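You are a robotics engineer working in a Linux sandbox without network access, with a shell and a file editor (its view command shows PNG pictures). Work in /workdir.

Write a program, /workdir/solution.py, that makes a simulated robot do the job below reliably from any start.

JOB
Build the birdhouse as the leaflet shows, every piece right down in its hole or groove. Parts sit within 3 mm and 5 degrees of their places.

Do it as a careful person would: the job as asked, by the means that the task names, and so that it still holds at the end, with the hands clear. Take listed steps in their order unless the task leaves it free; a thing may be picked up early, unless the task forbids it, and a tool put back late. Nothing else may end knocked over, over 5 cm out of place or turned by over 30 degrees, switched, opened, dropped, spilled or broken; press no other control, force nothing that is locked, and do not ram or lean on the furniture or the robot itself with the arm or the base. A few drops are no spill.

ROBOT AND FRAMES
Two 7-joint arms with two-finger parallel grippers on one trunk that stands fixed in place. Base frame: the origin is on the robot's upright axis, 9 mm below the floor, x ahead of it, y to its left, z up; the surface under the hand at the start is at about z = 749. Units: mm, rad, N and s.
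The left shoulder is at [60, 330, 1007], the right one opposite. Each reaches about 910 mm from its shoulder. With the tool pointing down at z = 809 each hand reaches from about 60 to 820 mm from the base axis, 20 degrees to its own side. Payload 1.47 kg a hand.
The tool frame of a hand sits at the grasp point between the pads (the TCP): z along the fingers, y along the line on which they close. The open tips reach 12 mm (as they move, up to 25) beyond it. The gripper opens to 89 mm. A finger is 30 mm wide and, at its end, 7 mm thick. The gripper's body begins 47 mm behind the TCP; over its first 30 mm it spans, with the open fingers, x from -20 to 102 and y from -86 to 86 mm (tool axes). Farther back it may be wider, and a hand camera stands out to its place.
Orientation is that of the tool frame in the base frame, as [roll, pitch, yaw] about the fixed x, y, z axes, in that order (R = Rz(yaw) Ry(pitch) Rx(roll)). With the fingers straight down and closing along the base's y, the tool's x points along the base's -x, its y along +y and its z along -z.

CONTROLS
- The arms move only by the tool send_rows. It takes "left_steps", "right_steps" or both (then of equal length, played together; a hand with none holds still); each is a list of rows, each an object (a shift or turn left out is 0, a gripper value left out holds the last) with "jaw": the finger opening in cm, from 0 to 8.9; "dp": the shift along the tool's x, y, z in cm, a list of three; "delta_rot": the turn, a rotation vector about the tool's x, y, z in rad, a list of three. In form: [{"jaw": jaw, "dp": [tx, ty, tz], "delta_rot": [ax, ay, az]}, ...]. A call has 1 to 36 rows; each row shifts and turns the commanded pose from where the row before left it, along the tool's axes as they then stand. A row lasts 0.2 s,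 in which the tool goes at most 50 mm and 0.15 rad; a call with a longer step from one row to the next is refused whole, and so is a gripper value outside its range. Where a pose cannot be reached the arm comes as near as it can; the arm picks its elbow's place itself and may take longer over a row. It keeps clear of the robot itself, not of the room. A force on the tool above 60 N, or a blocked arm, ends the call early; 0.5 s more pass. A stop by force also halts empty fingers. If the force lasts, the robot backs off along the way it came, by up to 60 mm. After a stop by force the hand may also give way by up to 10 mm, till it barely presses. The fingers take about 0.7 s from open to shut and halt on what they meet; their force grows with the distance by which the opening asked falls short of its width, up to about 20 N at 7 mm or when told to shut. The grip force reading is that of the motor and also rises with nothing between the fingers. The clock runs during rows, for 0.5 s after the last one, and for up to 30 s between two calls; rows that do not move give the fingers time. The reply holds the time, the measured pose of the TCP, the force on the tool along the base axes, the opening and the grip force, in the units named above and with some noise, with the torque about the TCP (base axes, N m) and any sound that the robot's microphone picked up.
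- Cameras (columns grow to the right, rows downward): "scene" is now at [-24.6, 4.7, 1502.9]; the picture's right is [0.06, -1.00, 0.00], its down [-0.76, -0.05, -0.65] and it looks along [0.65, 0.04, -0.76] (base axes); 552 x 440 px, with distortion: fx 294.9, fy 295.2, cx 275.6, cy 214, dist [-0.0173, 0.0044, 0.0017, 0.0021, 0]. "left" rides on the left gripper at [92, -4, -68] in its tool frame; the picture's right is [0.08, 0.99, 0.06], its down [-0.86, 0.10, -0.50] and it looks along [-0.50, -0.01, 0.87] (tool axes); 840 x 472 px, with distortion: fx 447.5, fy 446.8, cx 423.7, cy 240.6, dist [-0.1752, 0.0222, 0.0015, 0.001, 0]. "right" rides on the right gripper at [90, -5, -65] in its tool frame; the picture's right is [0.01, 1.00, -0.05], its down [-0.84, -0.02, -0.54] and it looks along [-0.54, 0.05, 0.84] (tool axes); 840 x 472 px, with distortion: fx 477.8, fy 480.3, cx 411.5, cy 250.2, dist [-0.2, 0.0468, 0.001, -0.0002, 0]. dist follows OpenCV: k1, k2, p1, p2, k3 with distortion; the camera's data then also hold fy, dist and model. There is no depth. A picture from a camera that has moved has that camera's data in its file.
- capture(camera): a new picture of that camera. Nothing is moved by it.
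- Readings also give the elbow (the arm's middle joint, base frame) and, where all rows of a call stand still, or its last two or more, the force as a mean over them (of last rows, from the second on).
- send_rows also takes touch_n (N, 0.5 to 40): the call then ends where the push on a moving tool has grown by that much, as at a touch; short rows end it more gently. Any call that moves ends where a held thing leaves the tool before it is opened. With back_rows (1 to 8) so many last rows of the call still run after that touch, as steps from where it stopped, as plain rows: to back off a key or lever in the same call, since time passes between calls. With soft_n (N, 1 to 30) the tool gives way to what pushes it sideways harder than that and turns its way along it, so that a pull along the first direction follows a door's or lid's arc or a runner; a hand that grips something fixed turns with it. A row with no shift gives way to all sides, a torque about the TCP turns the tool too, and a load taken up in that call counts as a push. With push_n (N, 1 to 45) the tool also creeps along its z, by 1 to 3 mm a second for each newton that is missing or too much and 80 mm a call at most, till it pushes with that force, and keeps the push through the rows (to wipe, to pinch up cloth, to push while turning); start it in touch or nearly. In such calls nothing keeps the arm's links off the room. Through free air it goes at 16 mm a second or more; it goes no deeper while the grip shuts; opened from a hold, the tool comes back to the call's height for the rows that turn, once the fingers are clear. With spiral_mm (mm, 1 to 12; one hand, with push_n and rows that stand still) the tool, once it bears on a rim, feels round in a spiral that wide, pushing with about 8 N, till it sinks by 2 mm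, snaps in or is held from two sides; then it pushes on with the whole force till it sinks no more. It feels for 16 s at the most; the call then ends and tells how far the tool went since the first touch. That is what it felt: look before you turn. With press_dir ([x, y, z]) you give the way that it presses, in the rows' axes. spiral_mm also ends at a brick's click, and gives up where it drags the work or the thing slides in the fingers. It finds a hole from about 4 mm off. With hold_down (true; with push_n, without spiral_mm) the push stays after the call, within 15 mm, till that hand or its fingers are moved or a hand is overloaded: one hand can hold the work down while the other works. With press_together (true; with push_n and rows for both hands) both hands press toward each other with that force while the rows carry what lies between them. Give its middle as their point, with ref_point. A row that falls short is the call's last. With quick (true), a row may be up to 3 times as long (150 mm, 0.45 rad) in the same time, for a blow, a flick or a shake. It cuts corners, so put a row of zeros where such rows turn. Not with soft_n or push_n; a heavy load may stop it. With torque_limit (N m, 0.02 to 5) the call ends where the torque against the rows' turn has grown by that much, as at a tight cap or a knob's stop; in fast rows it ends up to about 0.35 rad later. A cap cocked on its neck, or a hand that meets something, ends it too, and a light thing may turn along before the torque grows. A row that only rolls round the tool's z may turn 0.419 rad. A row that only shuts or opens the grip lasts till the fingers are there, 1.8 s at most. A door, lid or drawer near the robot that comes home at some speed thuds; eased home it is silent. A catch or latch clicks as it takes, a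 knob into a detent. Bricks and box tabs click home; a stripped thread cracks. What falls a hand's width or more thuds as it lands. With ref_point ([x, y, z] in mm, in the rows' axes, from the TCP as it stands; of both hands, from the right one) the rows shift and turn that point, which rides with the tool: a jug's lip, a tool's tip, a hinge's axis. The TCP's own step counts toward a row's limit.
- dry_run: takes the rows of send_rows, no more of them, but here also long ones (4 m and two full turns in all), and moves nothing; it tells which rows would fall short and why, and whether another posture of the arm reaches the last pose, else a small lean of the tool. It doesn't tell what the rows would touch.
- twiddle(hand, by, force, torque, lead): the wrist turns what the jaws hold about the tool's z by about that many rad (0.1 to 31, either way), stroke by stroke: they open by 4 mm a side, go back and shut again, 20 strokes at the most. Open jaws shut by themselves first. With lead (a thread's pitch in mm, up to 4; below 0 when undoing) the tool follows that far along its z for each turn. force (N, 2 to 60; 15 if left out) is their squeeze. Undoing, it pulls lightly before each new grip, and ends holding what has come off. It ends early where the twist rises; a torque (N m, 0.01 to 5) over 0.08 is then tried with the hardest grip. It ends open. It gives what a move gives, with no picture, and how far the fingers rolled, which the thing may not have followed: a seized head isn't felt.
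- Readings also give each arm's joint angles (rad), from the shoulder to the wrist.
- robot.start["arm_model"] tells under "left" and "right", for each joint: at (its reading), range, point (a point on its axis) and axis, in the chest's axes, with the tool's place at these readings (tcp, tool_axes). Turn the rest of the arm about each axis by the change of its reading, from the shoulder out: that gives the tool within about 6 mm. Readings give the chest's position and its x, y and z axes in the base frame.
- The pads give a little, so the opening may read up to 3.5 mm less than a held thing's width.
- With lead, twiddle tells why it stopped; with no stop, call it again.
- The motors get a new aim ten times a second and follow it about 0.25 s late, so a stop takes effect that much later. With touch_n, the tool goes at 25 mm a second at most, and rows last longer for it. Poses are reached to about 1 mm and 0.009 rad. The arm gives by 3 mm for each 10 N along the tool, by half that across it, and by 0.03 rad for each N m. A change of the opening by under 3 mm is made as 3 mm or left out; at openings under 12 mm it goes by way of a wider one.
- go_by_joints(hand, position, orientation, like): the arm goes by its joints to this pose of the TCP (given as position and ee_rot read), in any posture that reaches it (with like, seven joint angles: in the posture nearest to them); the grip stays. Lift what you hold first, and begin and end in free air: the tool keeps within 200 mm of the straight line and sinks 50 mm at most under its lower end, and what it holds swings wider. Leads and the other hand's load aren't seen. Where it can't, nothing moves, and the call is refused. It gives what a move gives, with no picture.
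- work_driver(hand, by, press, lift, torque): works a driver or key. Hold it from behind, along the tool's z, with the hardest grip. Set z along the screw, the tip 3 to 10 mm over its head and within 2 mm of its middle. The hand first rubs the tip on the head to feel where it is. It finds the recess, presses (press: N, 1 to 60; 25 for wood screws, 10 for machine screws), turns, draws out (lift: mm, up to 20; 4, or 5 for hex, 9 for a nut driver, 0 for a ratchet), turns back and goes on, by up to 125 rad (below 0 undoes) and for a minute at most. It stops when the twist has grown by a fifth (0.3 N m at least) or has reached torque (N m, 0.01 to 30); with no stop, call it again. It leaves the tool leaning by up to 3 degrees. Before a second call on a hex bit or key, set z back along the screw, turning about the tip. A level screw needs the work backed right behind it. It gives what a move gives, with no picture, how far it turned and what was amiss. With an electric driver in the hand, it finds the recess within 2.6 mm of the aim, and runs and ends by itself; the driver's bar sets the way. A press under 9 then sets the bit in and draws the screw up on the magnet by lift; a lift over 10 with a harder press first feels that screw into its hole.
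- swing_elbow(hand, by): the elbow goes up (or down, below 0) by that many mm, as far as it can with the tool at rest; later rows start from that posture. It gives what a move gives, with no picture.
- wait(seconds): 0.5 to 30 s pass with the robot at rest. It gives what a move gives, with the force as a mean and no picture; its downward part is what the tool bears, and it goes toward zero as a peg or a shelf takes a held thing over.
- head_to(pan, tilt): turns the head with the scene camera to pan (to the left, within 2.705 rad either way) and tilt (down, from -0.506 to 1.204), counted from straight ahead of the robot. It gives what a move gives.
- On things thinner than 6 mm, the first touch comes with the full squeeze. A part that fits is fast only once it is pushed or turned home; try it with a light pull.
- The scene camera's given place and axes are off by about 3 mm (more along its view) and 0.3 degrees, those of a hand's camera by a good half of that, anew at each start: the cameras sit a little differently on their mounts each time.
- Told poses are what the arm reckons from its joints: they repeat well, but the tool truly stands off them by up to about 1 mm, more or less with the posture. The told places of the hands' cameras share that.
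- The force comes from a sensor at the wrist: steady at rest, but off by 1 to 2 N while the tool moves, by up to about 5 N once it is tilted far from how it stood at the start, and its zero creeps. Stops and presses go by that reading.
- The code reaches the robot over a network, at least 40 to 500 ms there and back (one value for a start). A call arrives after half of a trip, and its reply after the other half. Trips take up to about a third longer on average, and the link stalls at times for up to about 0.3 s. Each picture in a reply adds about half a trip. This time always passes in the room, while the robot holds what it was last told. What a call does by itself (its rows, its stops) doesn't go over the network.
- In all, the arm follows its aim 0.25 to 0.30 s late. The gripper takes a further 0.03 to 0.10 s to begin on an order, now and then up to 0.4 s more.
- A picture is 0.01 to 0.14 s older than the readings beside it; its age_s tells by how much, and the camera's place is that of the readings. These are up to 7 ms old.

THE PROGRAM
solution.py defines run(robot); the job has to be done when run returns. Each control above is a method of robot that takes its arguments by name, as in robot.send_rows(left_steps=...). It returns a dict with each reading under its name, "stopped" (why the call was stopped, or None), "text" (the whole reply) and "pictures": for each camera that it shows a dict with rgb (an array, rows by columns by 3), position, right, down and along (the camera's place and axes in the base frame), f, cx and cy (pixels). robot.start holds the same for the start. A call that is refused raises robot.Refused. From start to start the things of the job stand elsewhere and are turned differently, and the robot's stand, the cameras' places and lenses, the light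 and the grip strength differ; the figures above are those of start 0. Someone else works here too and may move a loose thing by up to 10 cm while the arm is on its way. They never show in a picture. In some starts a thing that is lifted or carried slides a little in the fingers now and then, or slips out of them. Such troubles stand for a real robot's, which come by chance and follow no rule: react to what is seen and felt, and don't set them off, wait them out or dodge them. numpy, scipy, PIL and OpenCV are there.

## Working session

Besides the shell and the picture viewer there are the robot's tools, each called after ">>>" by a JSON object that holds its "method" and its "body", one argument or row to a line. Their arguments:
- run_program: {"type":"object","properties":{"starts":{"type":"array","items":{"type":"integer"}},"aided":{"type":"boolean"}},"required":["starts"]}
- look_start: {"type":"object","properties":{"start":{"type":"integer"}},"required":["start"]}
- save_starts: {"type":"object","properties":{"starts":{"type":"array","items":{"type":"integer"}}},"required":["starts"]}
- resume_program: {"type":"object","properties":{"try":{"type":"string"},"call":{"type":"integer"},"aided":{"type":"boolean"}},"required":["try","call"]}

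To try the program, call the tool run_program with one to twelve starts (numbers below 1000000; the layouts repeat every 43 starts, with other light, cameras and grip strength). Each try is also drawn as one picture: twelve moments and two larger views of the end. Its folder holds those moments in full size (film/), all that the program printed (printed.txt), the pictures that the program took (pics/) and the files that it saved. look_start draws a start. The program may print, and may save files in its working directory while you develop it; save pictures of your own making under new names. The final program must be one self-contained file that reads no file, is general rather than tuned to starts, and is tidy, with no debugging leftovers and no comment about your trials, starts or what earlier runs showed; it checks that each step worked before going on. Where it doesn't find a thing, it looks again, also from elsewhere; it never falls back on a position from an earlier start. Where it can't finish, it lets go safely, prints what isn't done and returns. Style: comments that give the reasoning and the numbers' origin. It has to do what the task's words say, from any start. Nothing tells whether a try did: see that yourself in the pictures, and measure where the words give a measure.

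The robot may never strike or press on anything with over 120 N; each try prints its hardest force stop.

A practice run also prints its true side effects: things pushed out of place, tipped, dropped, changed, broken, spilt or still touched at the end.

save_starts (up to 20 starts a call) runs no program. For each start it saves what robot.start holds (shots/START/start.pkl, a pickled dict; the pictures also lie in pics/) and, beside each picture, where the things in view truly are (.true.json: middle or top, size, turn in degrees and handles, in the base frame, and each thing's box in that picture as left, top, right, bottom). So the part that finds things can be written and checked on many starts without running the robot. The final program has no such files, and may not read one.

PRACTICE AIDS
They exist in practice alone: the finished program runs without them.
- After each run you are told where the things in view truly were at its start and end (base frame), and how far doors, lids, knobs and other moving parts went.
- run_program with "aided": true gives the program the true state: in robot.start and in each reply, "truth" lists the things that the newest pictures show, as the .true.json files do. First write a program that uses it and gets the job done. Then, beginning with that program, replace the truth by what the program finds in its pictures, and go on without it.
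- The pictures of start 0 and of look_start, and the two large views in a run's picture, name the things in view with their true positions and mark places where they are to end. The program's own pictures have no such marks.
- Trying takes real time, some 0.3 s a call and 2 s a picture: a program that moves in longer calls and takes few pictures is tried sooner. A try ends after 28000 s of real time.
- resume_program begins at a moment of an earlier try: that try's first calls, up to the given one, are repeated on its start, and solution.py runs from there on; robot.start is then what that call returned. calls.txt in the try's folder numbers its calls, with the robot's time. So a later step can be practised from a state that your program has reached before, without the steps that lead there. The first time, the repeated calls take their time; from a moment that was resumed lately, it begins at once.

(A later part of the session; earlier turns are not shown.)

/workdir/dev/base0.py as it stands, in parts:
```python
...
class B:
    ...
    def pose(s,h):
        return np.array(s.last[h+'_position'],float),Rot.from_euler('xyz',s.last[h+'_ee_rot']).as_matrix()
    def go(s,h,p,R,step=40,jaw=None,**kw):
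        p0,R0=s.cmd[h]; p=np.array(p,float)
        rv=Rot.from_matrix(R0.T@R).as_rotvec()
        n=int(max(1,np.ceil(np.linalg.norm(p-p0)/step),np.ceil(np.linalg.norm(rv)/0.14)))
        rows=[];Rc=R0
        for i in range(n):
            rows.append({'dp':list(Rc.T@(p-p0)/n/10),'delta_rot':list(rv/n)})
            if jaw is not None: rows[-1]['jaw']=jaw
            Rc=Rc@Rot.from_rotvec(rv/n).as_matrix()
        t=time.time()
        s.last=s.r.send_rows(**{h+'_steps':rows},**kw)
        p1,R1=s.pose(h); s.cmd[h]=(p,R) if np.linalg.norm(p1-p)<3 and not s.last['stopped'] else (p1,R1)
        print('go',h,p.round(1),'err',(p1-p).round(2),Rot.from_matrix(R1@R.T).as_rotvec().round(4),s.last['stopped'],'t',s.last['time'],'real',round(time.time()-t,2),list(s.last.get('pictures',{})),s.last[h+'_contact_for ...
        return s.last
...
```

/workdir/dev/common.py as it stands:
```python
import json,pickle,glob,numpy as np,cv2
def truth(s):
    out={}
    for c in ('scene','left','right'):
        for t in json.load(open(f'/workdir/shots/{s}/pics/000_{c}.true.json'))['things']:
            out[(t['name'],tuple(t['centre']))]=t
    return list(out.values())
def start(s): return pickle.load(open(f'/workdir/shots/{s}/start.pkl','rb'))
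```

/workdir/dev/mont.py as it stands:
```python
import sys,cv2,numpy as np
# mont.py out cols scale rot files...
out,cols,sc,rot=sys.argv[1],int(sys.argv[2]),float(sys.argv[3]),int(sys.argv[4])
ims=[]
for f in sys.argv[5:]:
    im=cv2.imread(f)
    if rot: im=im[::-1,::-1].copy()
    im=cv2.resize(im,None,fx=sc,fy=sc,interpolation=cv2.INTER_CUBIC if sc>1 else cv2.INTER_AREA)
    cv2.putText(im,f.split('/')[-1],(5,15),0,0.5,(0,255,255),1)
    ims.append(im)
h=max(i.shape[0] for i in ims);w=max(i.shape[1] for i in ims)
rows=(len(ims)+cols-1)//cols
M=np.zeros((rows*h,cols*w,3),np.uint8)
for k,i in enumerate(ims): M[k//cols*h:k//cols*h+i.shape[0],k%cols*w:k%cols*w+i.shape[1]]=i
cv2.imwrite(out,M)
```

```bash
cd /workdir/dev; head -28 ../runs/007_start1/printed.txt | sed 's/real [0-9.]* \[\]//; s/\[[^[]*\]$//' | cut -c1-170; grep -E "^(==|jaw 0|weight)" ../runs/007_start1/printed.txt | tr '\n' ' '; cat > capm.py <<'E'
import sys,cv2,pickle,numpy as np
# capm.py run cols scale crop(x0,x1,y0,y1) ids...
run,cols,sc=sys.argv[1],int(sys.argv[2]),float(sys.argv[3]); x0,x1,y0,y1=map(int,sys.argv[4].split(','))
ims=[]
for k in sys.argv[5:]:
    d=pickle.load(open(f'{run}/cap_{int(k):03d}.pkl','rb')); p=list(d['pictures'].values())[0]
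    im=cv2.resize(p['rgb'][y0:y1,x0:x1,::-1],None,fx=sc,fy=sc,interpolation=cv2.INTER_CUBIC if sc>1 else cv2.INTER_AREA)
    cv2.putText(im,k,(5,15),0,0.5,(0,255,255),1); ims.append(im)
h=max(i.shape[0] for i in ims);w=max(i.shape[1] for i in ims)
M=np.zeros(((len(ims)+cols-1)//cols*h,cols*w,3),np.uint8)
for k,i in enumerate(ims): M[k//cols*h:k//cols*h+i.shape[0],k%cols*w:k%cols*w+i.shape[1]]=i
cv2.imwrite('/workdir/dev/a.png',M)
E
python capm.py ../runs/007_start1 4 1 200,640,0,472 1 2 3 4 5 7 9 10 11 13 15 16
```

```text
== post
go right [ 675. -297. 1050.] err [0.3 0.6 0.7] [ 0.      0.0006 -0.0014] None t 13.2  [-0.4, 0.1, -0.1] 
go right [ 675. -297.  932.] err [0.2 0.4 0.1] [ 0.0001  0.0016 -0.0014] None t 14.7  [0.0, 0.0, -0.1] 
cap 1 post before 0.87
go right [ 675. -297.  882.] err [-0.6  0.   0.6] [ 0.      0.0006 -0.0014] None t 16.5  [0.0, 0.2, 0.0] 
jaw 0 25.2 24.1 
go right [ 675. -297.  907.] err [0.  0.3 0.2] [ 0.      0.0006 -0.0014] None t 19.6  [0.2, 0.3, -0.6] 
go right [ 675. -297. 1100.] err [-0.2 -0.3  1.7] [ 0.      0.0006 -0.0014] None t 21.5  [0.3, 0.0, 0.0] 
weight 
go right [ 450.  -60. 1200.] err [0.2 0.2 0.3] [-0.002   0.0056 -0.0002] None t 25.8  [0.2, 0.1, -0.9] 
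cap 2 post own 0.82
go left [ 454.   -34.7 1133. ] err [-0.3  -0.26  0.12] [0.004  0.0008 0.0008] None t 28.5  [0.3, -0.9, -0.3] 
cap 3 None 1.48
go left [ 454.    35.3 1223.2] err [-0.6   0.85 -0.15] [0.004  0.0002 0.0029] None t 30.1  [0.5, -0.5, -0.6] 
cap 4 None 1.08
go right [ 450.  -60. 1200.] err [ 0.7  0.3 -0.6] [-0.0036  0.002  -0.003 ] None t 33.4  [0.1, 0.2, -0.8] 
cap 5 post side 0.96
go left [ 454.   135.2 1213.6] err [-0.5   0.06 -0.43] [ 0.002  -0.0008  0.0036] None t 34.9  [0.7, -0.5, -0.6] 
cap 6 None 0.99
go right [ 450.  -60. 1200.] err [ 0.  -0.8  0.1] [ 0.002   0.0036 -0.0032] None t 38.2  [0.2, 0.0, -0.9] 
go right [ 450.  -60. 1200.] err [-0.1  0.2  0.2] [0.004  0.0019 0.0008] None t 40.5  [1.0, 0.1, -0.5] 
cap 7 post under 1.14
go right [ 450.  -60. 1200.] err [ 0.4 -0.8  0.4] [ 0.002   0.0016 -0.0052] None t 43.2  [-0.1, 0.0, -0.5] 
go right [ 675. -297. 1100.] err [-0.3 -0.6  0. ] [ 0.0001  0.0016 -0.0034] None t 45.8  [0.1, 0.3, -0.6] 
go right [ 675. -297.  907.] err [ 0.6 -0.3  1.2] [ 0.002  -0.0005 -0.0034] None t 47.5  [0.1, 0.4, -0.1] 
go right [ 675. -297.  882.] err [ 0.4 -0.2 13.7] [ 0.0001  0.0016 -0.0034] stopped in row 7 (right hand): the force on the tool changed by as much as was asked; the comm
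stopped in row 7 (right hand): the force on the tool changed by as much as was asked; the commanded pose now lies on the row's line, as far along as the tool got
jaw 50 49.6 0.0 
== post jaw 0 25.2 24.1 [-0.2, 0.1, 0.0] weight [0.1, 0.1, -0.6] == fence jaw 0 8.4 23.9 [-0.3, 0.2, -0.2] weight [-0.2, 0.0, -0.4] == perch jaw 0 29.2 24.0 [-0.1, 0.2, -0.2] weight [-0.3, 0.0, -0.4] == chim jaw 0 27.3 24.6 [-0.4, 0.2, 0.1] weight [0.0, 0.3, -0.4] == ceil jaw 0 31.5 24.2 [-0.2, 0.5, -0.4] weight [-0.5, 0.3, -1.7] == wall jaw 0 6.3 23.6 [0.9, -0.8, 0.2] weight [0.1, -0.4, -0.3] == roof jaw 0 23.1 23.7 [0.0, -0.4, 0.3] weight [0.0, -0.4, -1.4] 
```

View /workdir/dev/a.png

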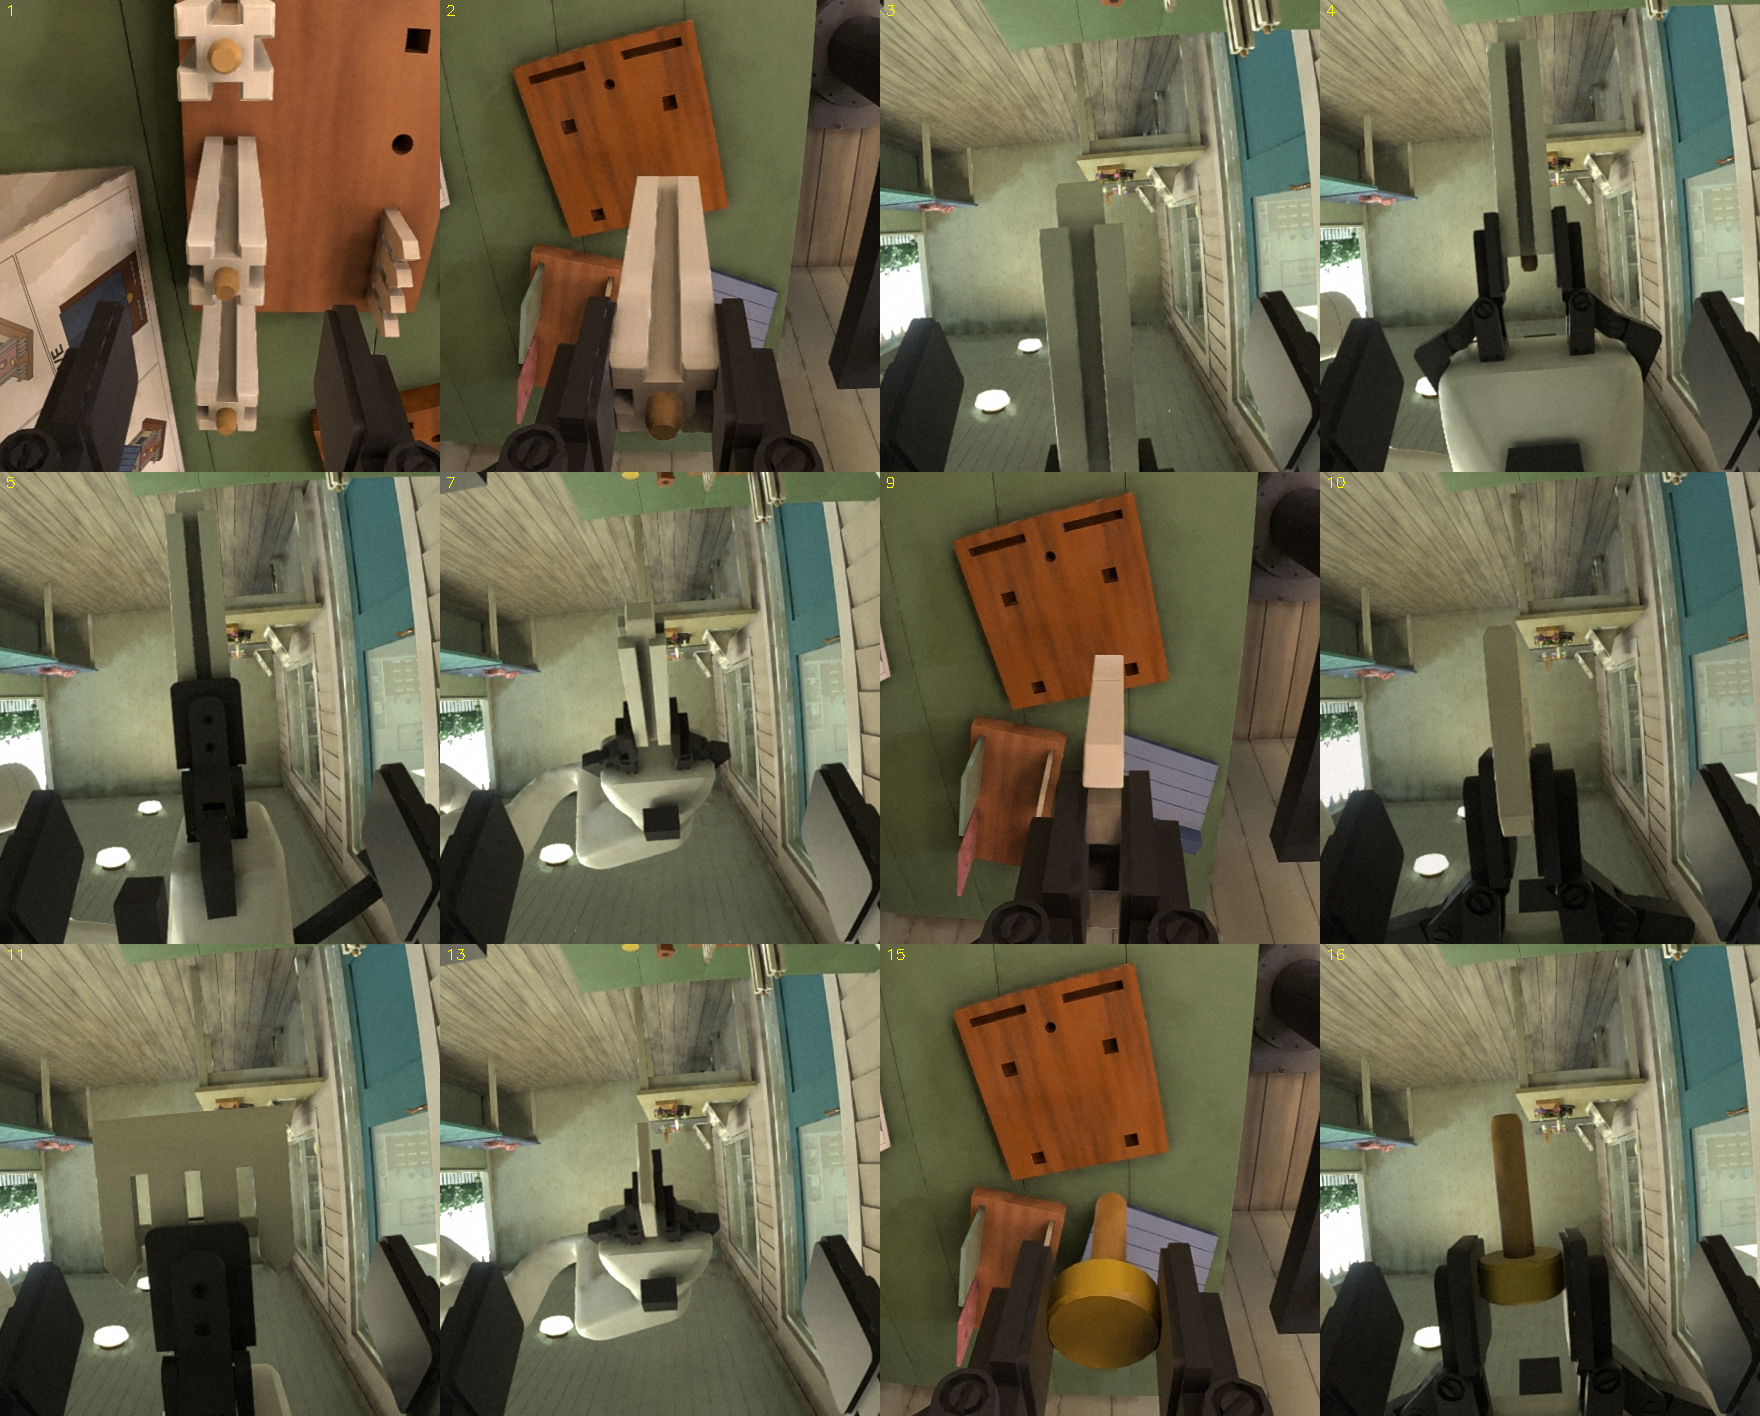

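```bash
cd /workdir/dev; grep -B1 -E "^(stopped|None)" ../runs/007_start1/printed.txt | grep ^go | cut -c1-90; python capm.py ../runs/007_start1 4 1 200,640,0,472 21 22 25 27 28 31 33 35 39 40 41 43
```

```text
go right [ 675. -297.  882.] err [ 0.4 -0.2 13.7] [ 0.0001  0.0016 -0.0034] stopped in row
go right [ 591. -231.  820.] err [-0.5 -0.2 -0.3] [-0.0001 -0.0016  0.0066] None t 90.5 re
go right [ 443. -383.  815.] err [ 0.  -0.8 -0.5] [-0.      0.0006  0.0038] None t 133.7 r
go right [ 501. -439.  801.] err [ 0.5 -0.6 -0.9] [ 0.0014 -0.0021  0.002 ] None t 176.2 r
go right [ 448. -240.  788.] err [-0.5 -0.5  5.6] [ 0.003  -0.0003  0.0037] stopped in row
go left [569. 388. 862.] err [-0.9  1.   7.2] [ 0.0012 -0.0039  0.0066] stopped in row 9 (
go left [413. 291. 847.] err [1.2 0.4 4. ] [0.0066 0.0071 0.0005] None t 306.4 real 2.92 [
```

View /workdir/dev/a.png

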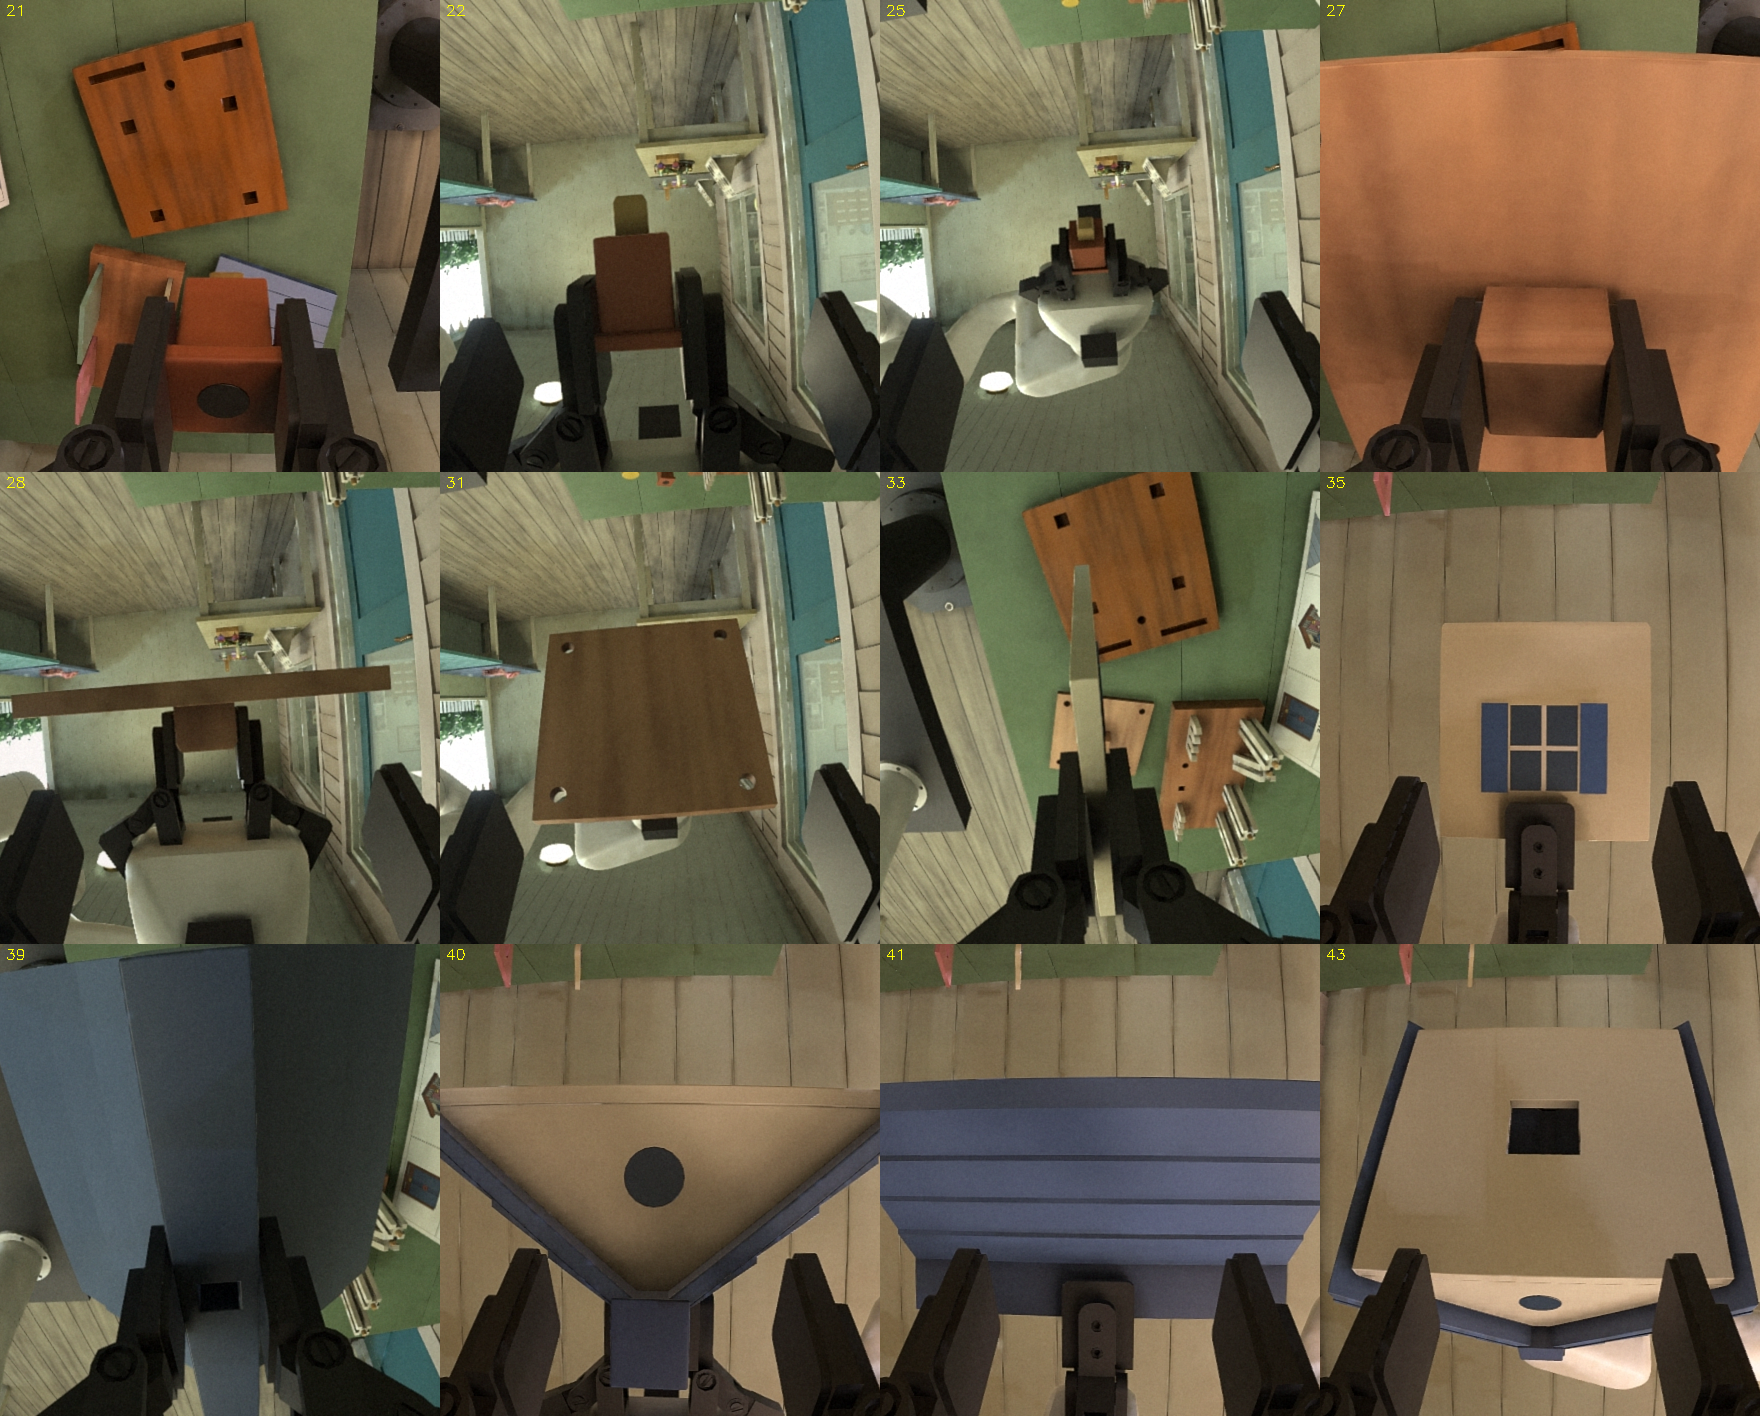

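```bash
cd /workdir/dev; cat > meas.py <<'E'
import numpy as np,cv2,pickle
def cap(run,k):
    d=pickle.load(open(f'/workdir/runs/{run}/cap_{k:03d}.pkl','rb')); return list(d['pictures'].values())[0]
def proj(p,X):
    R=np.array([p['right'],p['down'],p['along']]); c=(X-p['position'])@R.T
    x,y=c[...,0]/c[...,2],c[...,1]/c[...,2]; k1,k2,p1,p2,k3=p['dist']; r2=x*x+y*y; g=1+r2*(k1+r2*k2)
    return np.stack([p['f']*(x*g+2*p1*x*y+p2*(r2+2*x*x))+p['cx'],p['fy']*(y*g+p1*(r2+2*y*y)+2*p2*x*y)+p['cy']],-1)
def rect(p,o,u,v,ur,vr,res,grid=10,gain=1):
    U,V=np.meshgrid(np.arange(ur[0],ur[1],1/res),np.arange(vr[1],vr[0],-1/res))
    uv=proj(p,np.array(o)+U[...,None]*np.array(u)+V[...,None]*np.array(v)).astype(np.float32)
    im=cv2.remap(p['rgb'][:,:,::-1],uv[...,0],uv[...,1],cv2.INTER_CUBIC); im=np.clip(im*float(gain),0,255).astype(np.uint8); ov=im.copy()
    for a in range(int(np.ceil(ur[0]/grid))*grid,ur[1],grid):
        x=int(round((a-ur[0])*res)); ov[:,x]=(255,255,0); cv2.putText(im,str(a),(x-8,10),0,0.3,(255,255,255));cv2.putText(ov,str(a),(x-8,10),0,0.3,(255,255,255))
    for a in range(int(np.floor(vr[0]/grid))*grid+grid,vr[1],grid):
        y=int(round((vr[1]-a)*res)); ov[y]=(255,255,0); cv2.putText(im,str(a),(0,y),0,0.3,(255,255,255));cv2.putText(ov,str(a),(0,y),0,0.3,(255,255,255))
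    return cv2.addWeighted(im,0.65,ov,0.35,0)
def hs(ims):
    h=max(i.shape[0] for i in ims); return np.hstack([np.pad(i,((0,h-i.shape[0]),(0,4),(0,0))) for i in ims])
def vs(ims):
    w=max(i.shape[1] for i in ims); return np.vstack([np.pad(i,((0,4),(0,w-i.shape[1]),(0,0))) for i in ims])
def ax(a,s): a=np.radians(a); return s*np.array([np.cos(a),np.sin(a),0]),s*np.array([-np.sin(a),np.cos(a),0])
if __name__=='__main__':
    s=0.955; r='005_start0'
    a=rect(cap(r,7),(609,4,770),*ax(-107,s),(-105,105),(-115,115),3)
    b=rect(cap(r,11),(684,-307,772),*ax(-73,s),(-140,140),(-80,80),3)
    c=rect(cap(r,13),(519,-285,759),*ax(109,s),(-80,80),(-80,80),3)
    d=rect(cap(r,8),(673,325.7,772),*ax(-75,s),(-140,140),(-80,80),3)
    cv2.imwrite('a.png',vs([hs([a,b]),hs([c,d])]))
    s=1.048; r='007_start1'; X=np.array([s,0,0]);Z=np.array([0,0,s])
    P=lambda dy,sg=1:(450,sg*(-60+dy*s),1200)
    row1=[rect(cap(r,3),P(7),X,Z,(-20,20),(-125,-85),8,5,1.5),rect(cap(r,4),P(4),X,Z,(-20,20),(-25,15),8,5,1.5),rect(cap(r,11),P(4),X,Z,(-38,38),(-65,5),6,5,1.5),rect(cap(r,16),P(0),X,Z,(-20,20),(-70,0),6,5,1.5),rect(cap(r,22),P(6),X,Z,(-20,20),(-55,5),7,5,1.5)]
    row2=[rect(cap(r,40),P(76,-1),X,Z,(-90,90),(-100,5),4,10,1.3),rect(cap(r,35),P(3,-1),X,Z,(-55,55),(-105,5),4,10,1),rect(cap(r,42),P(11,-1),X,Z,(-95,95),(-110,5),3,10,1.3)]
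    cv2.imwrite('b.png',vs([hs(row1),hs(row2)]))
E
python meas.py
```

```text
(no output)
```

View /workdir/dev/a.png

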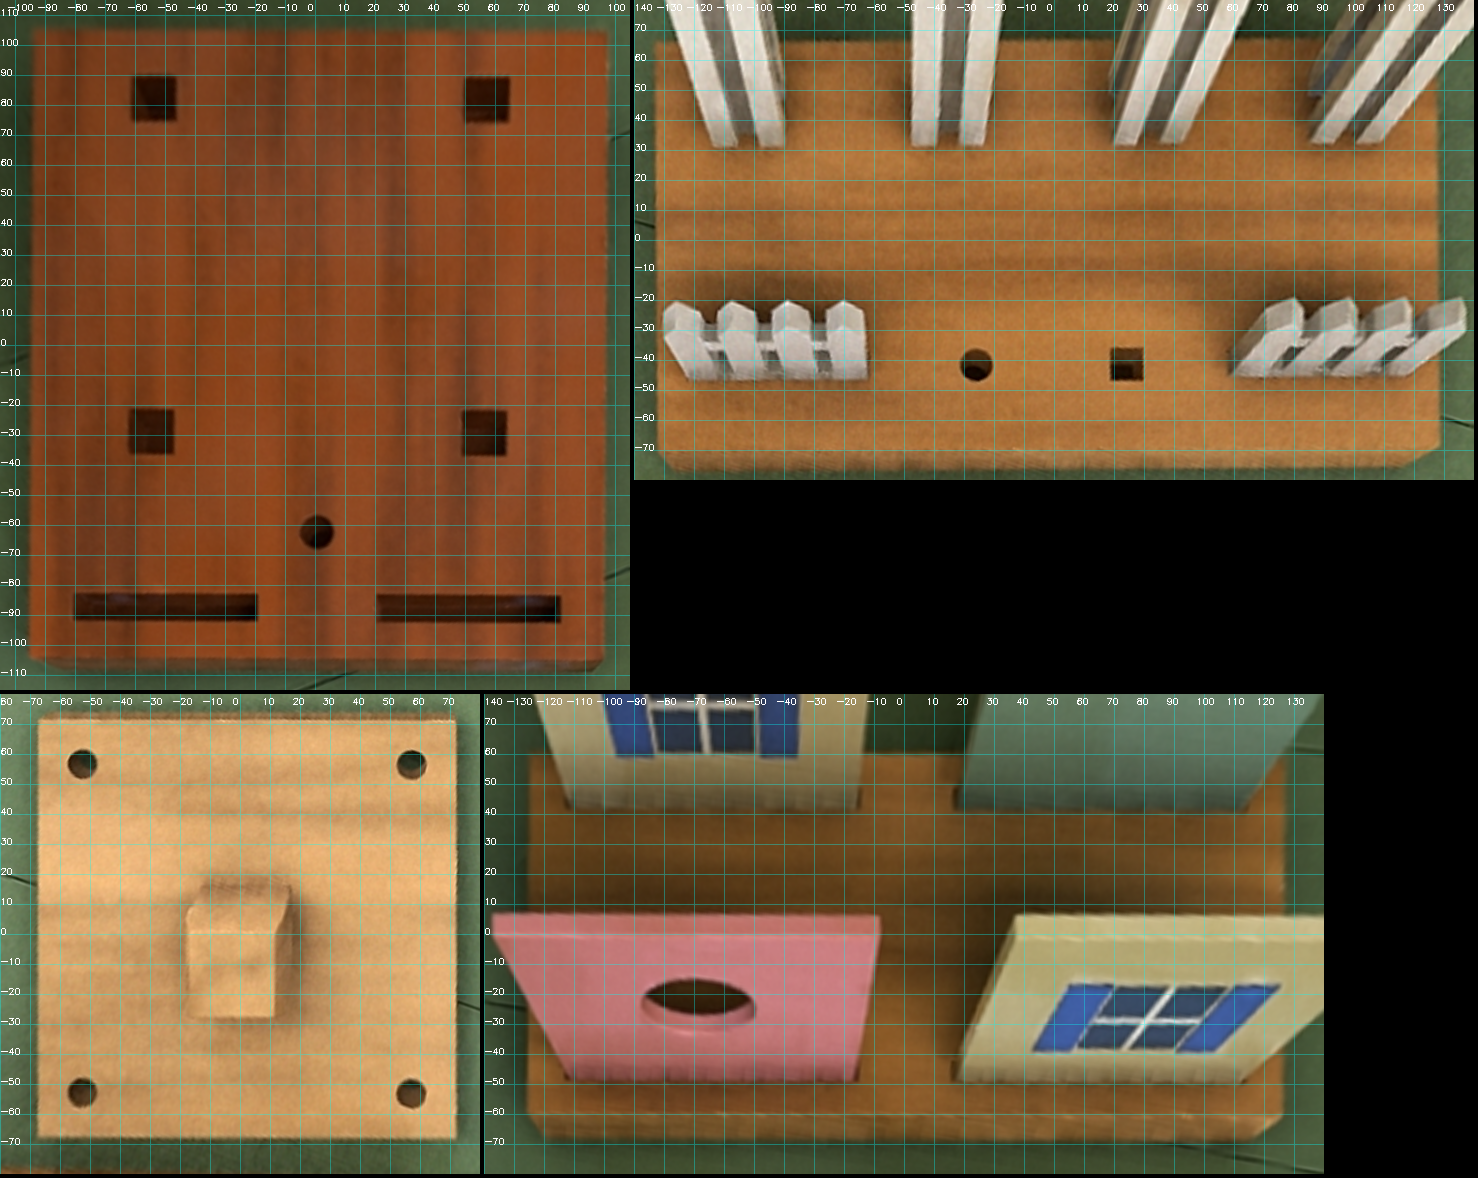

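View /workdir/dev/b.png

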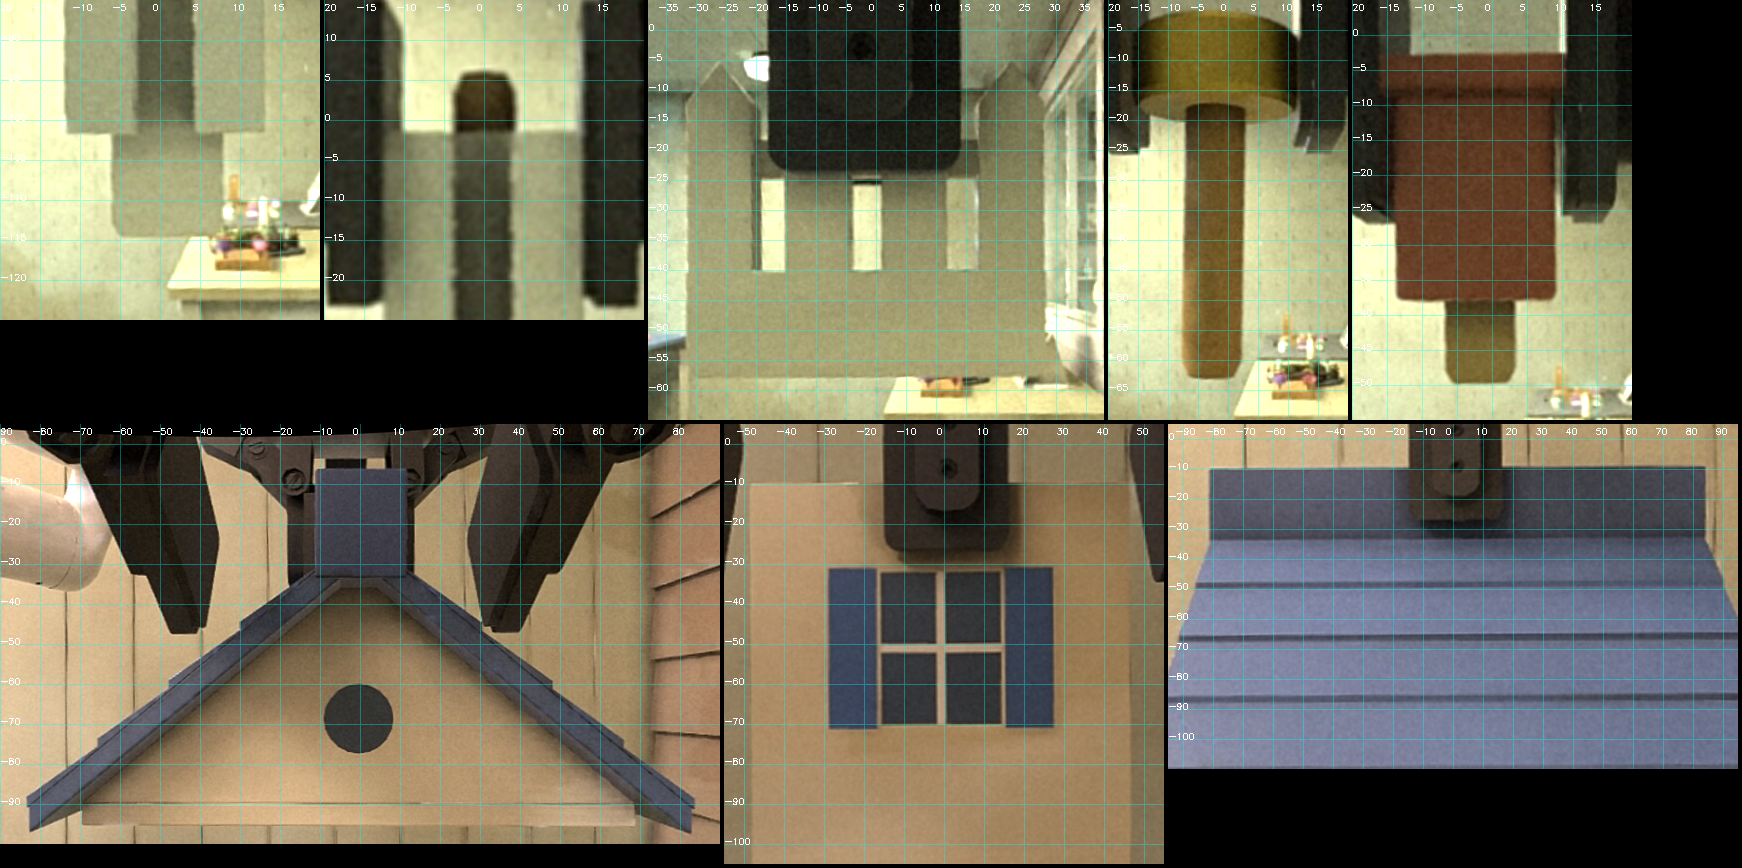

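```bash
cd /workdir/dev
python -c "
from common import *
for s in range(43):
    d=start(s)
    if any(abs(d[h+'_position'][2]-1040)>70 or abs(d[h+'_position'][0]-430)>130 or abs(abs(d[h+'_ee_rot'][0])-3.14)>0.05 for h in('left','right')):
        print(s,*[(np.round(d[h+'_position']),np.round(d[h+'_ee_rot'],1),np.round(d[h+'_joint angles'],1)) for h in('left','right')])
P=np.array([start(s)['left_position']+start(s)['right_position']+start(s)['chest position'] for s in range(43)]);print(P.min(0),P.max(0))
from scipy.spatial.transform import Rotation as R
A=[]
for s in range(43):
  d=start(s)
  for h in('left','right'):
    p=d['pictures'][h];M=R.from_euler('xyz',d[h+'_ee_rot']).as_matrix()
    A.append([*M.T@(p['position']-d[h+'_position']),*M.T@p['along'],p['f'],*p['dist'][:2],*p['rgb'].shape[:2]])
A=np.array(A);np.set_printoptions(suppress=True,precision=2);print(A.min(0),A.max(0))
" | sed 's/array//g; s/  */ /g'
```

```text
3 (([ 410., 525., 1045.]), ([ 3.1, 0. , -3.1]), ([-1.1, -0.3, 0.5, 2.1, 0.1, 1.3, 2.5])) (([ 278., -666., 1049.]), ([3.1, 0. , 3.1]), ([-0.8, -0.3, -0.2, 2.1, -0. , 1.3, 2.2]))
9 (([ 504., 83., 1048.]), ([3.1, 0. , 3.1]), ([ 0.2, 0.1, 0.3, 1.7, -0. , 1.4, -2.6])) (([ 290., -658., 1001.]), ([-3.1, -0. , -3.1]), ([-1. , -0.3, -0. , 2.2, -0. , 1.2, 2.2]))
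12 (([ 286., 661., 1025.]), ([-3.1, 0. , -3.1]), ([-1.1, -0.3, 0.1, 2.1, 0. , 1.3, 2.2])) (([ 449., -111., 1010.]), ([3.1, 0. , 3.1]), ([ 0.6, -0.1, -0.1, 2. , -0. , 1.2, -2.6]))
34 (([ 284., 520., 1054.]), ([-3.1, 0. , 3.1]), ([-0.8, -0.6, 0.1, 2.4, 0. , 1.4, 2.4])) (([ 449., -208., 1006.]), ([-3.1, 0. , -3.1]), ([ 1.6, -0.6, -1.1, 2.1, -0.6, 1.4, -2.4]))
[ 2.8430e+02 1.9200e+01 9.8410e+02 2.7840e+02 -6.6560e+02 9.7390e+02
 -3.0000e-01 -2.0000e-01 1.0067e+03] [ 5.3680e+02 6.6100e+02 1.0951e+03 5.4110e+02 -5.9900e+01 1.0972e+03
 2.0000e-01 3.0000e-01 1.0072e+03]
[ 81.9 -6.58 -71.3 -0.59 -0.07 0.81 342.7 -0.2 0.02 472.
 840. ] [ 94.7 5.9 -64.4 -0.44 0.07 0.9 529.3 -0.16 0.07 472.
 840. ]
```

```bash
cd /workdir; cat > solution.py <<'E'
import numpy as np, pickle
from scipy.spatial.transform import Rotation as Rot
SH={'left':np.array([60,330,1007.]),'right':np.array([60,-330,1007.])}
def rv(v): return Rot.from_rotvec(v).as_matrix()
def pose(p,R):
    T=np.eye(4);T[:3,:3]=R;T[:3,3]=p;return T
def toolR(head,lean): return rv([0,0,head])@rv([0,-lean,0])@np.diag([1.,-1,-1])
def wrap(a): return (a+np.pi)%(2*np.pi)-np.pi
def split(h,T):
    z=T[:3,2];ax=np.cross([0,0,-1],z);n=np.linalg.norm(ax);t=ax/max(n,1e-9)*np.arctan2(n,-z[2])
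    x=rv(-t)@T[:3,0];F=T[:3,3]-247*z-SH[h];az=np.arctan2(F[1],F[0])
    return t,az+wrap(np.arctan2(x[1],x[0])-az)
def run(robot):
    cmd={};pics=[]
    def go(h,T):
        A=cmd[h];t0,a0=split(h,A);t1,a1=split(h,T)
        n=int(max(1,np.ceil(np.linalg.norm(T[:3,3]-A[:3,3])/45),np.ceil((abs(a1-a0)+np.linalg.norm(t1-t0))/0.14)))
        rows=[];P=A
        for i in range(1,n+1):
            u=i/n;Q=pose(A[:3,3]*(1-u)+T[:3,3]*u,rv(t0*(1-u)+t1*u)@toolR(a0*(1-u)+a1*u,0));D=np.linalg.inv(P)@Q;P=Q
            rows.append({'dp':list(D[:3,3]/10),'delta_rot':list(Rot.from_matrix(D[:3,:3]).as_rotvec())})
        rows.append({})
        for i in range(0,len(rows),36): r=robot.send_rows(**{h+'_steps':rows[i:i+36]})
        cmd[h]=T;e=np.array(r[h+'_position'])-T[:3,3]
        if np.linalg.norm(e)>3:
            print('short',h,T[:3,3].round(),e.round(),r['stopped']);cmd[h]=pose(r[h+'_position'],Rot.from_euler('xyz',r[h+'_ee_rot']).as_matrix())
        return r
    def cap(c,tag,r=None):
        q=robot.capture(camera=c);pics.append(dict(cam=c,tag=tag,pic=q['pictures'][c],truth=q['truth'],read={k:v for k,v in (r or {}).items() if k not in('truth','text')}))
    F=[t for t in robot.start['truth'] if t['name']=='birdhouse floor'][0]['centre']
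    for h,sg in(('left',1),('right',-1)):
        T=pose([330,470*sg,1120],toolR(0,0))
        r=robot.go_by_joints(hand=h,position=list(T[:3,3]),orientation=list(Rot.from_matrix(T[:3,:3]).as_euler('xyz')),like=[-.5,-.4,0,2.1,0,1.5,0]);cmd[h]=T
    robot.head_to(pan=0,tilt=0.9)
    cap('scene','survey',r)
    for h,sg in(('left',1),('right',-1)):
        home=cmd[h]
        for x,y,z,l in((360,380,1150,.52),(630,380,1130,.6),(590,100,1130,.6),(390,100,1150,.55)):
            cap(h,'survey',go(h,pose([x,y*sg,z],toolR(0,l))))
        az=np.arctan2(F[1]-SH[h][1],F[0]-60)
        for w,l in((0,0.15),(1.5,0),(-1.5,0),(0,0.7)):
            R=rv(np.array([np.sin(az),-np.cos(az),0])*(0.3 if w else 0))@toolR(az+w,l)
            cap(h,'calib',go(h,pose(np.array(F)-R@np.array([90-.52*300,0,-68+.854*300]),R)))
        go(h,home)
    pickle.dump(pics,open('survey.pkl','wb'))
E
```

```text
(no output)
```

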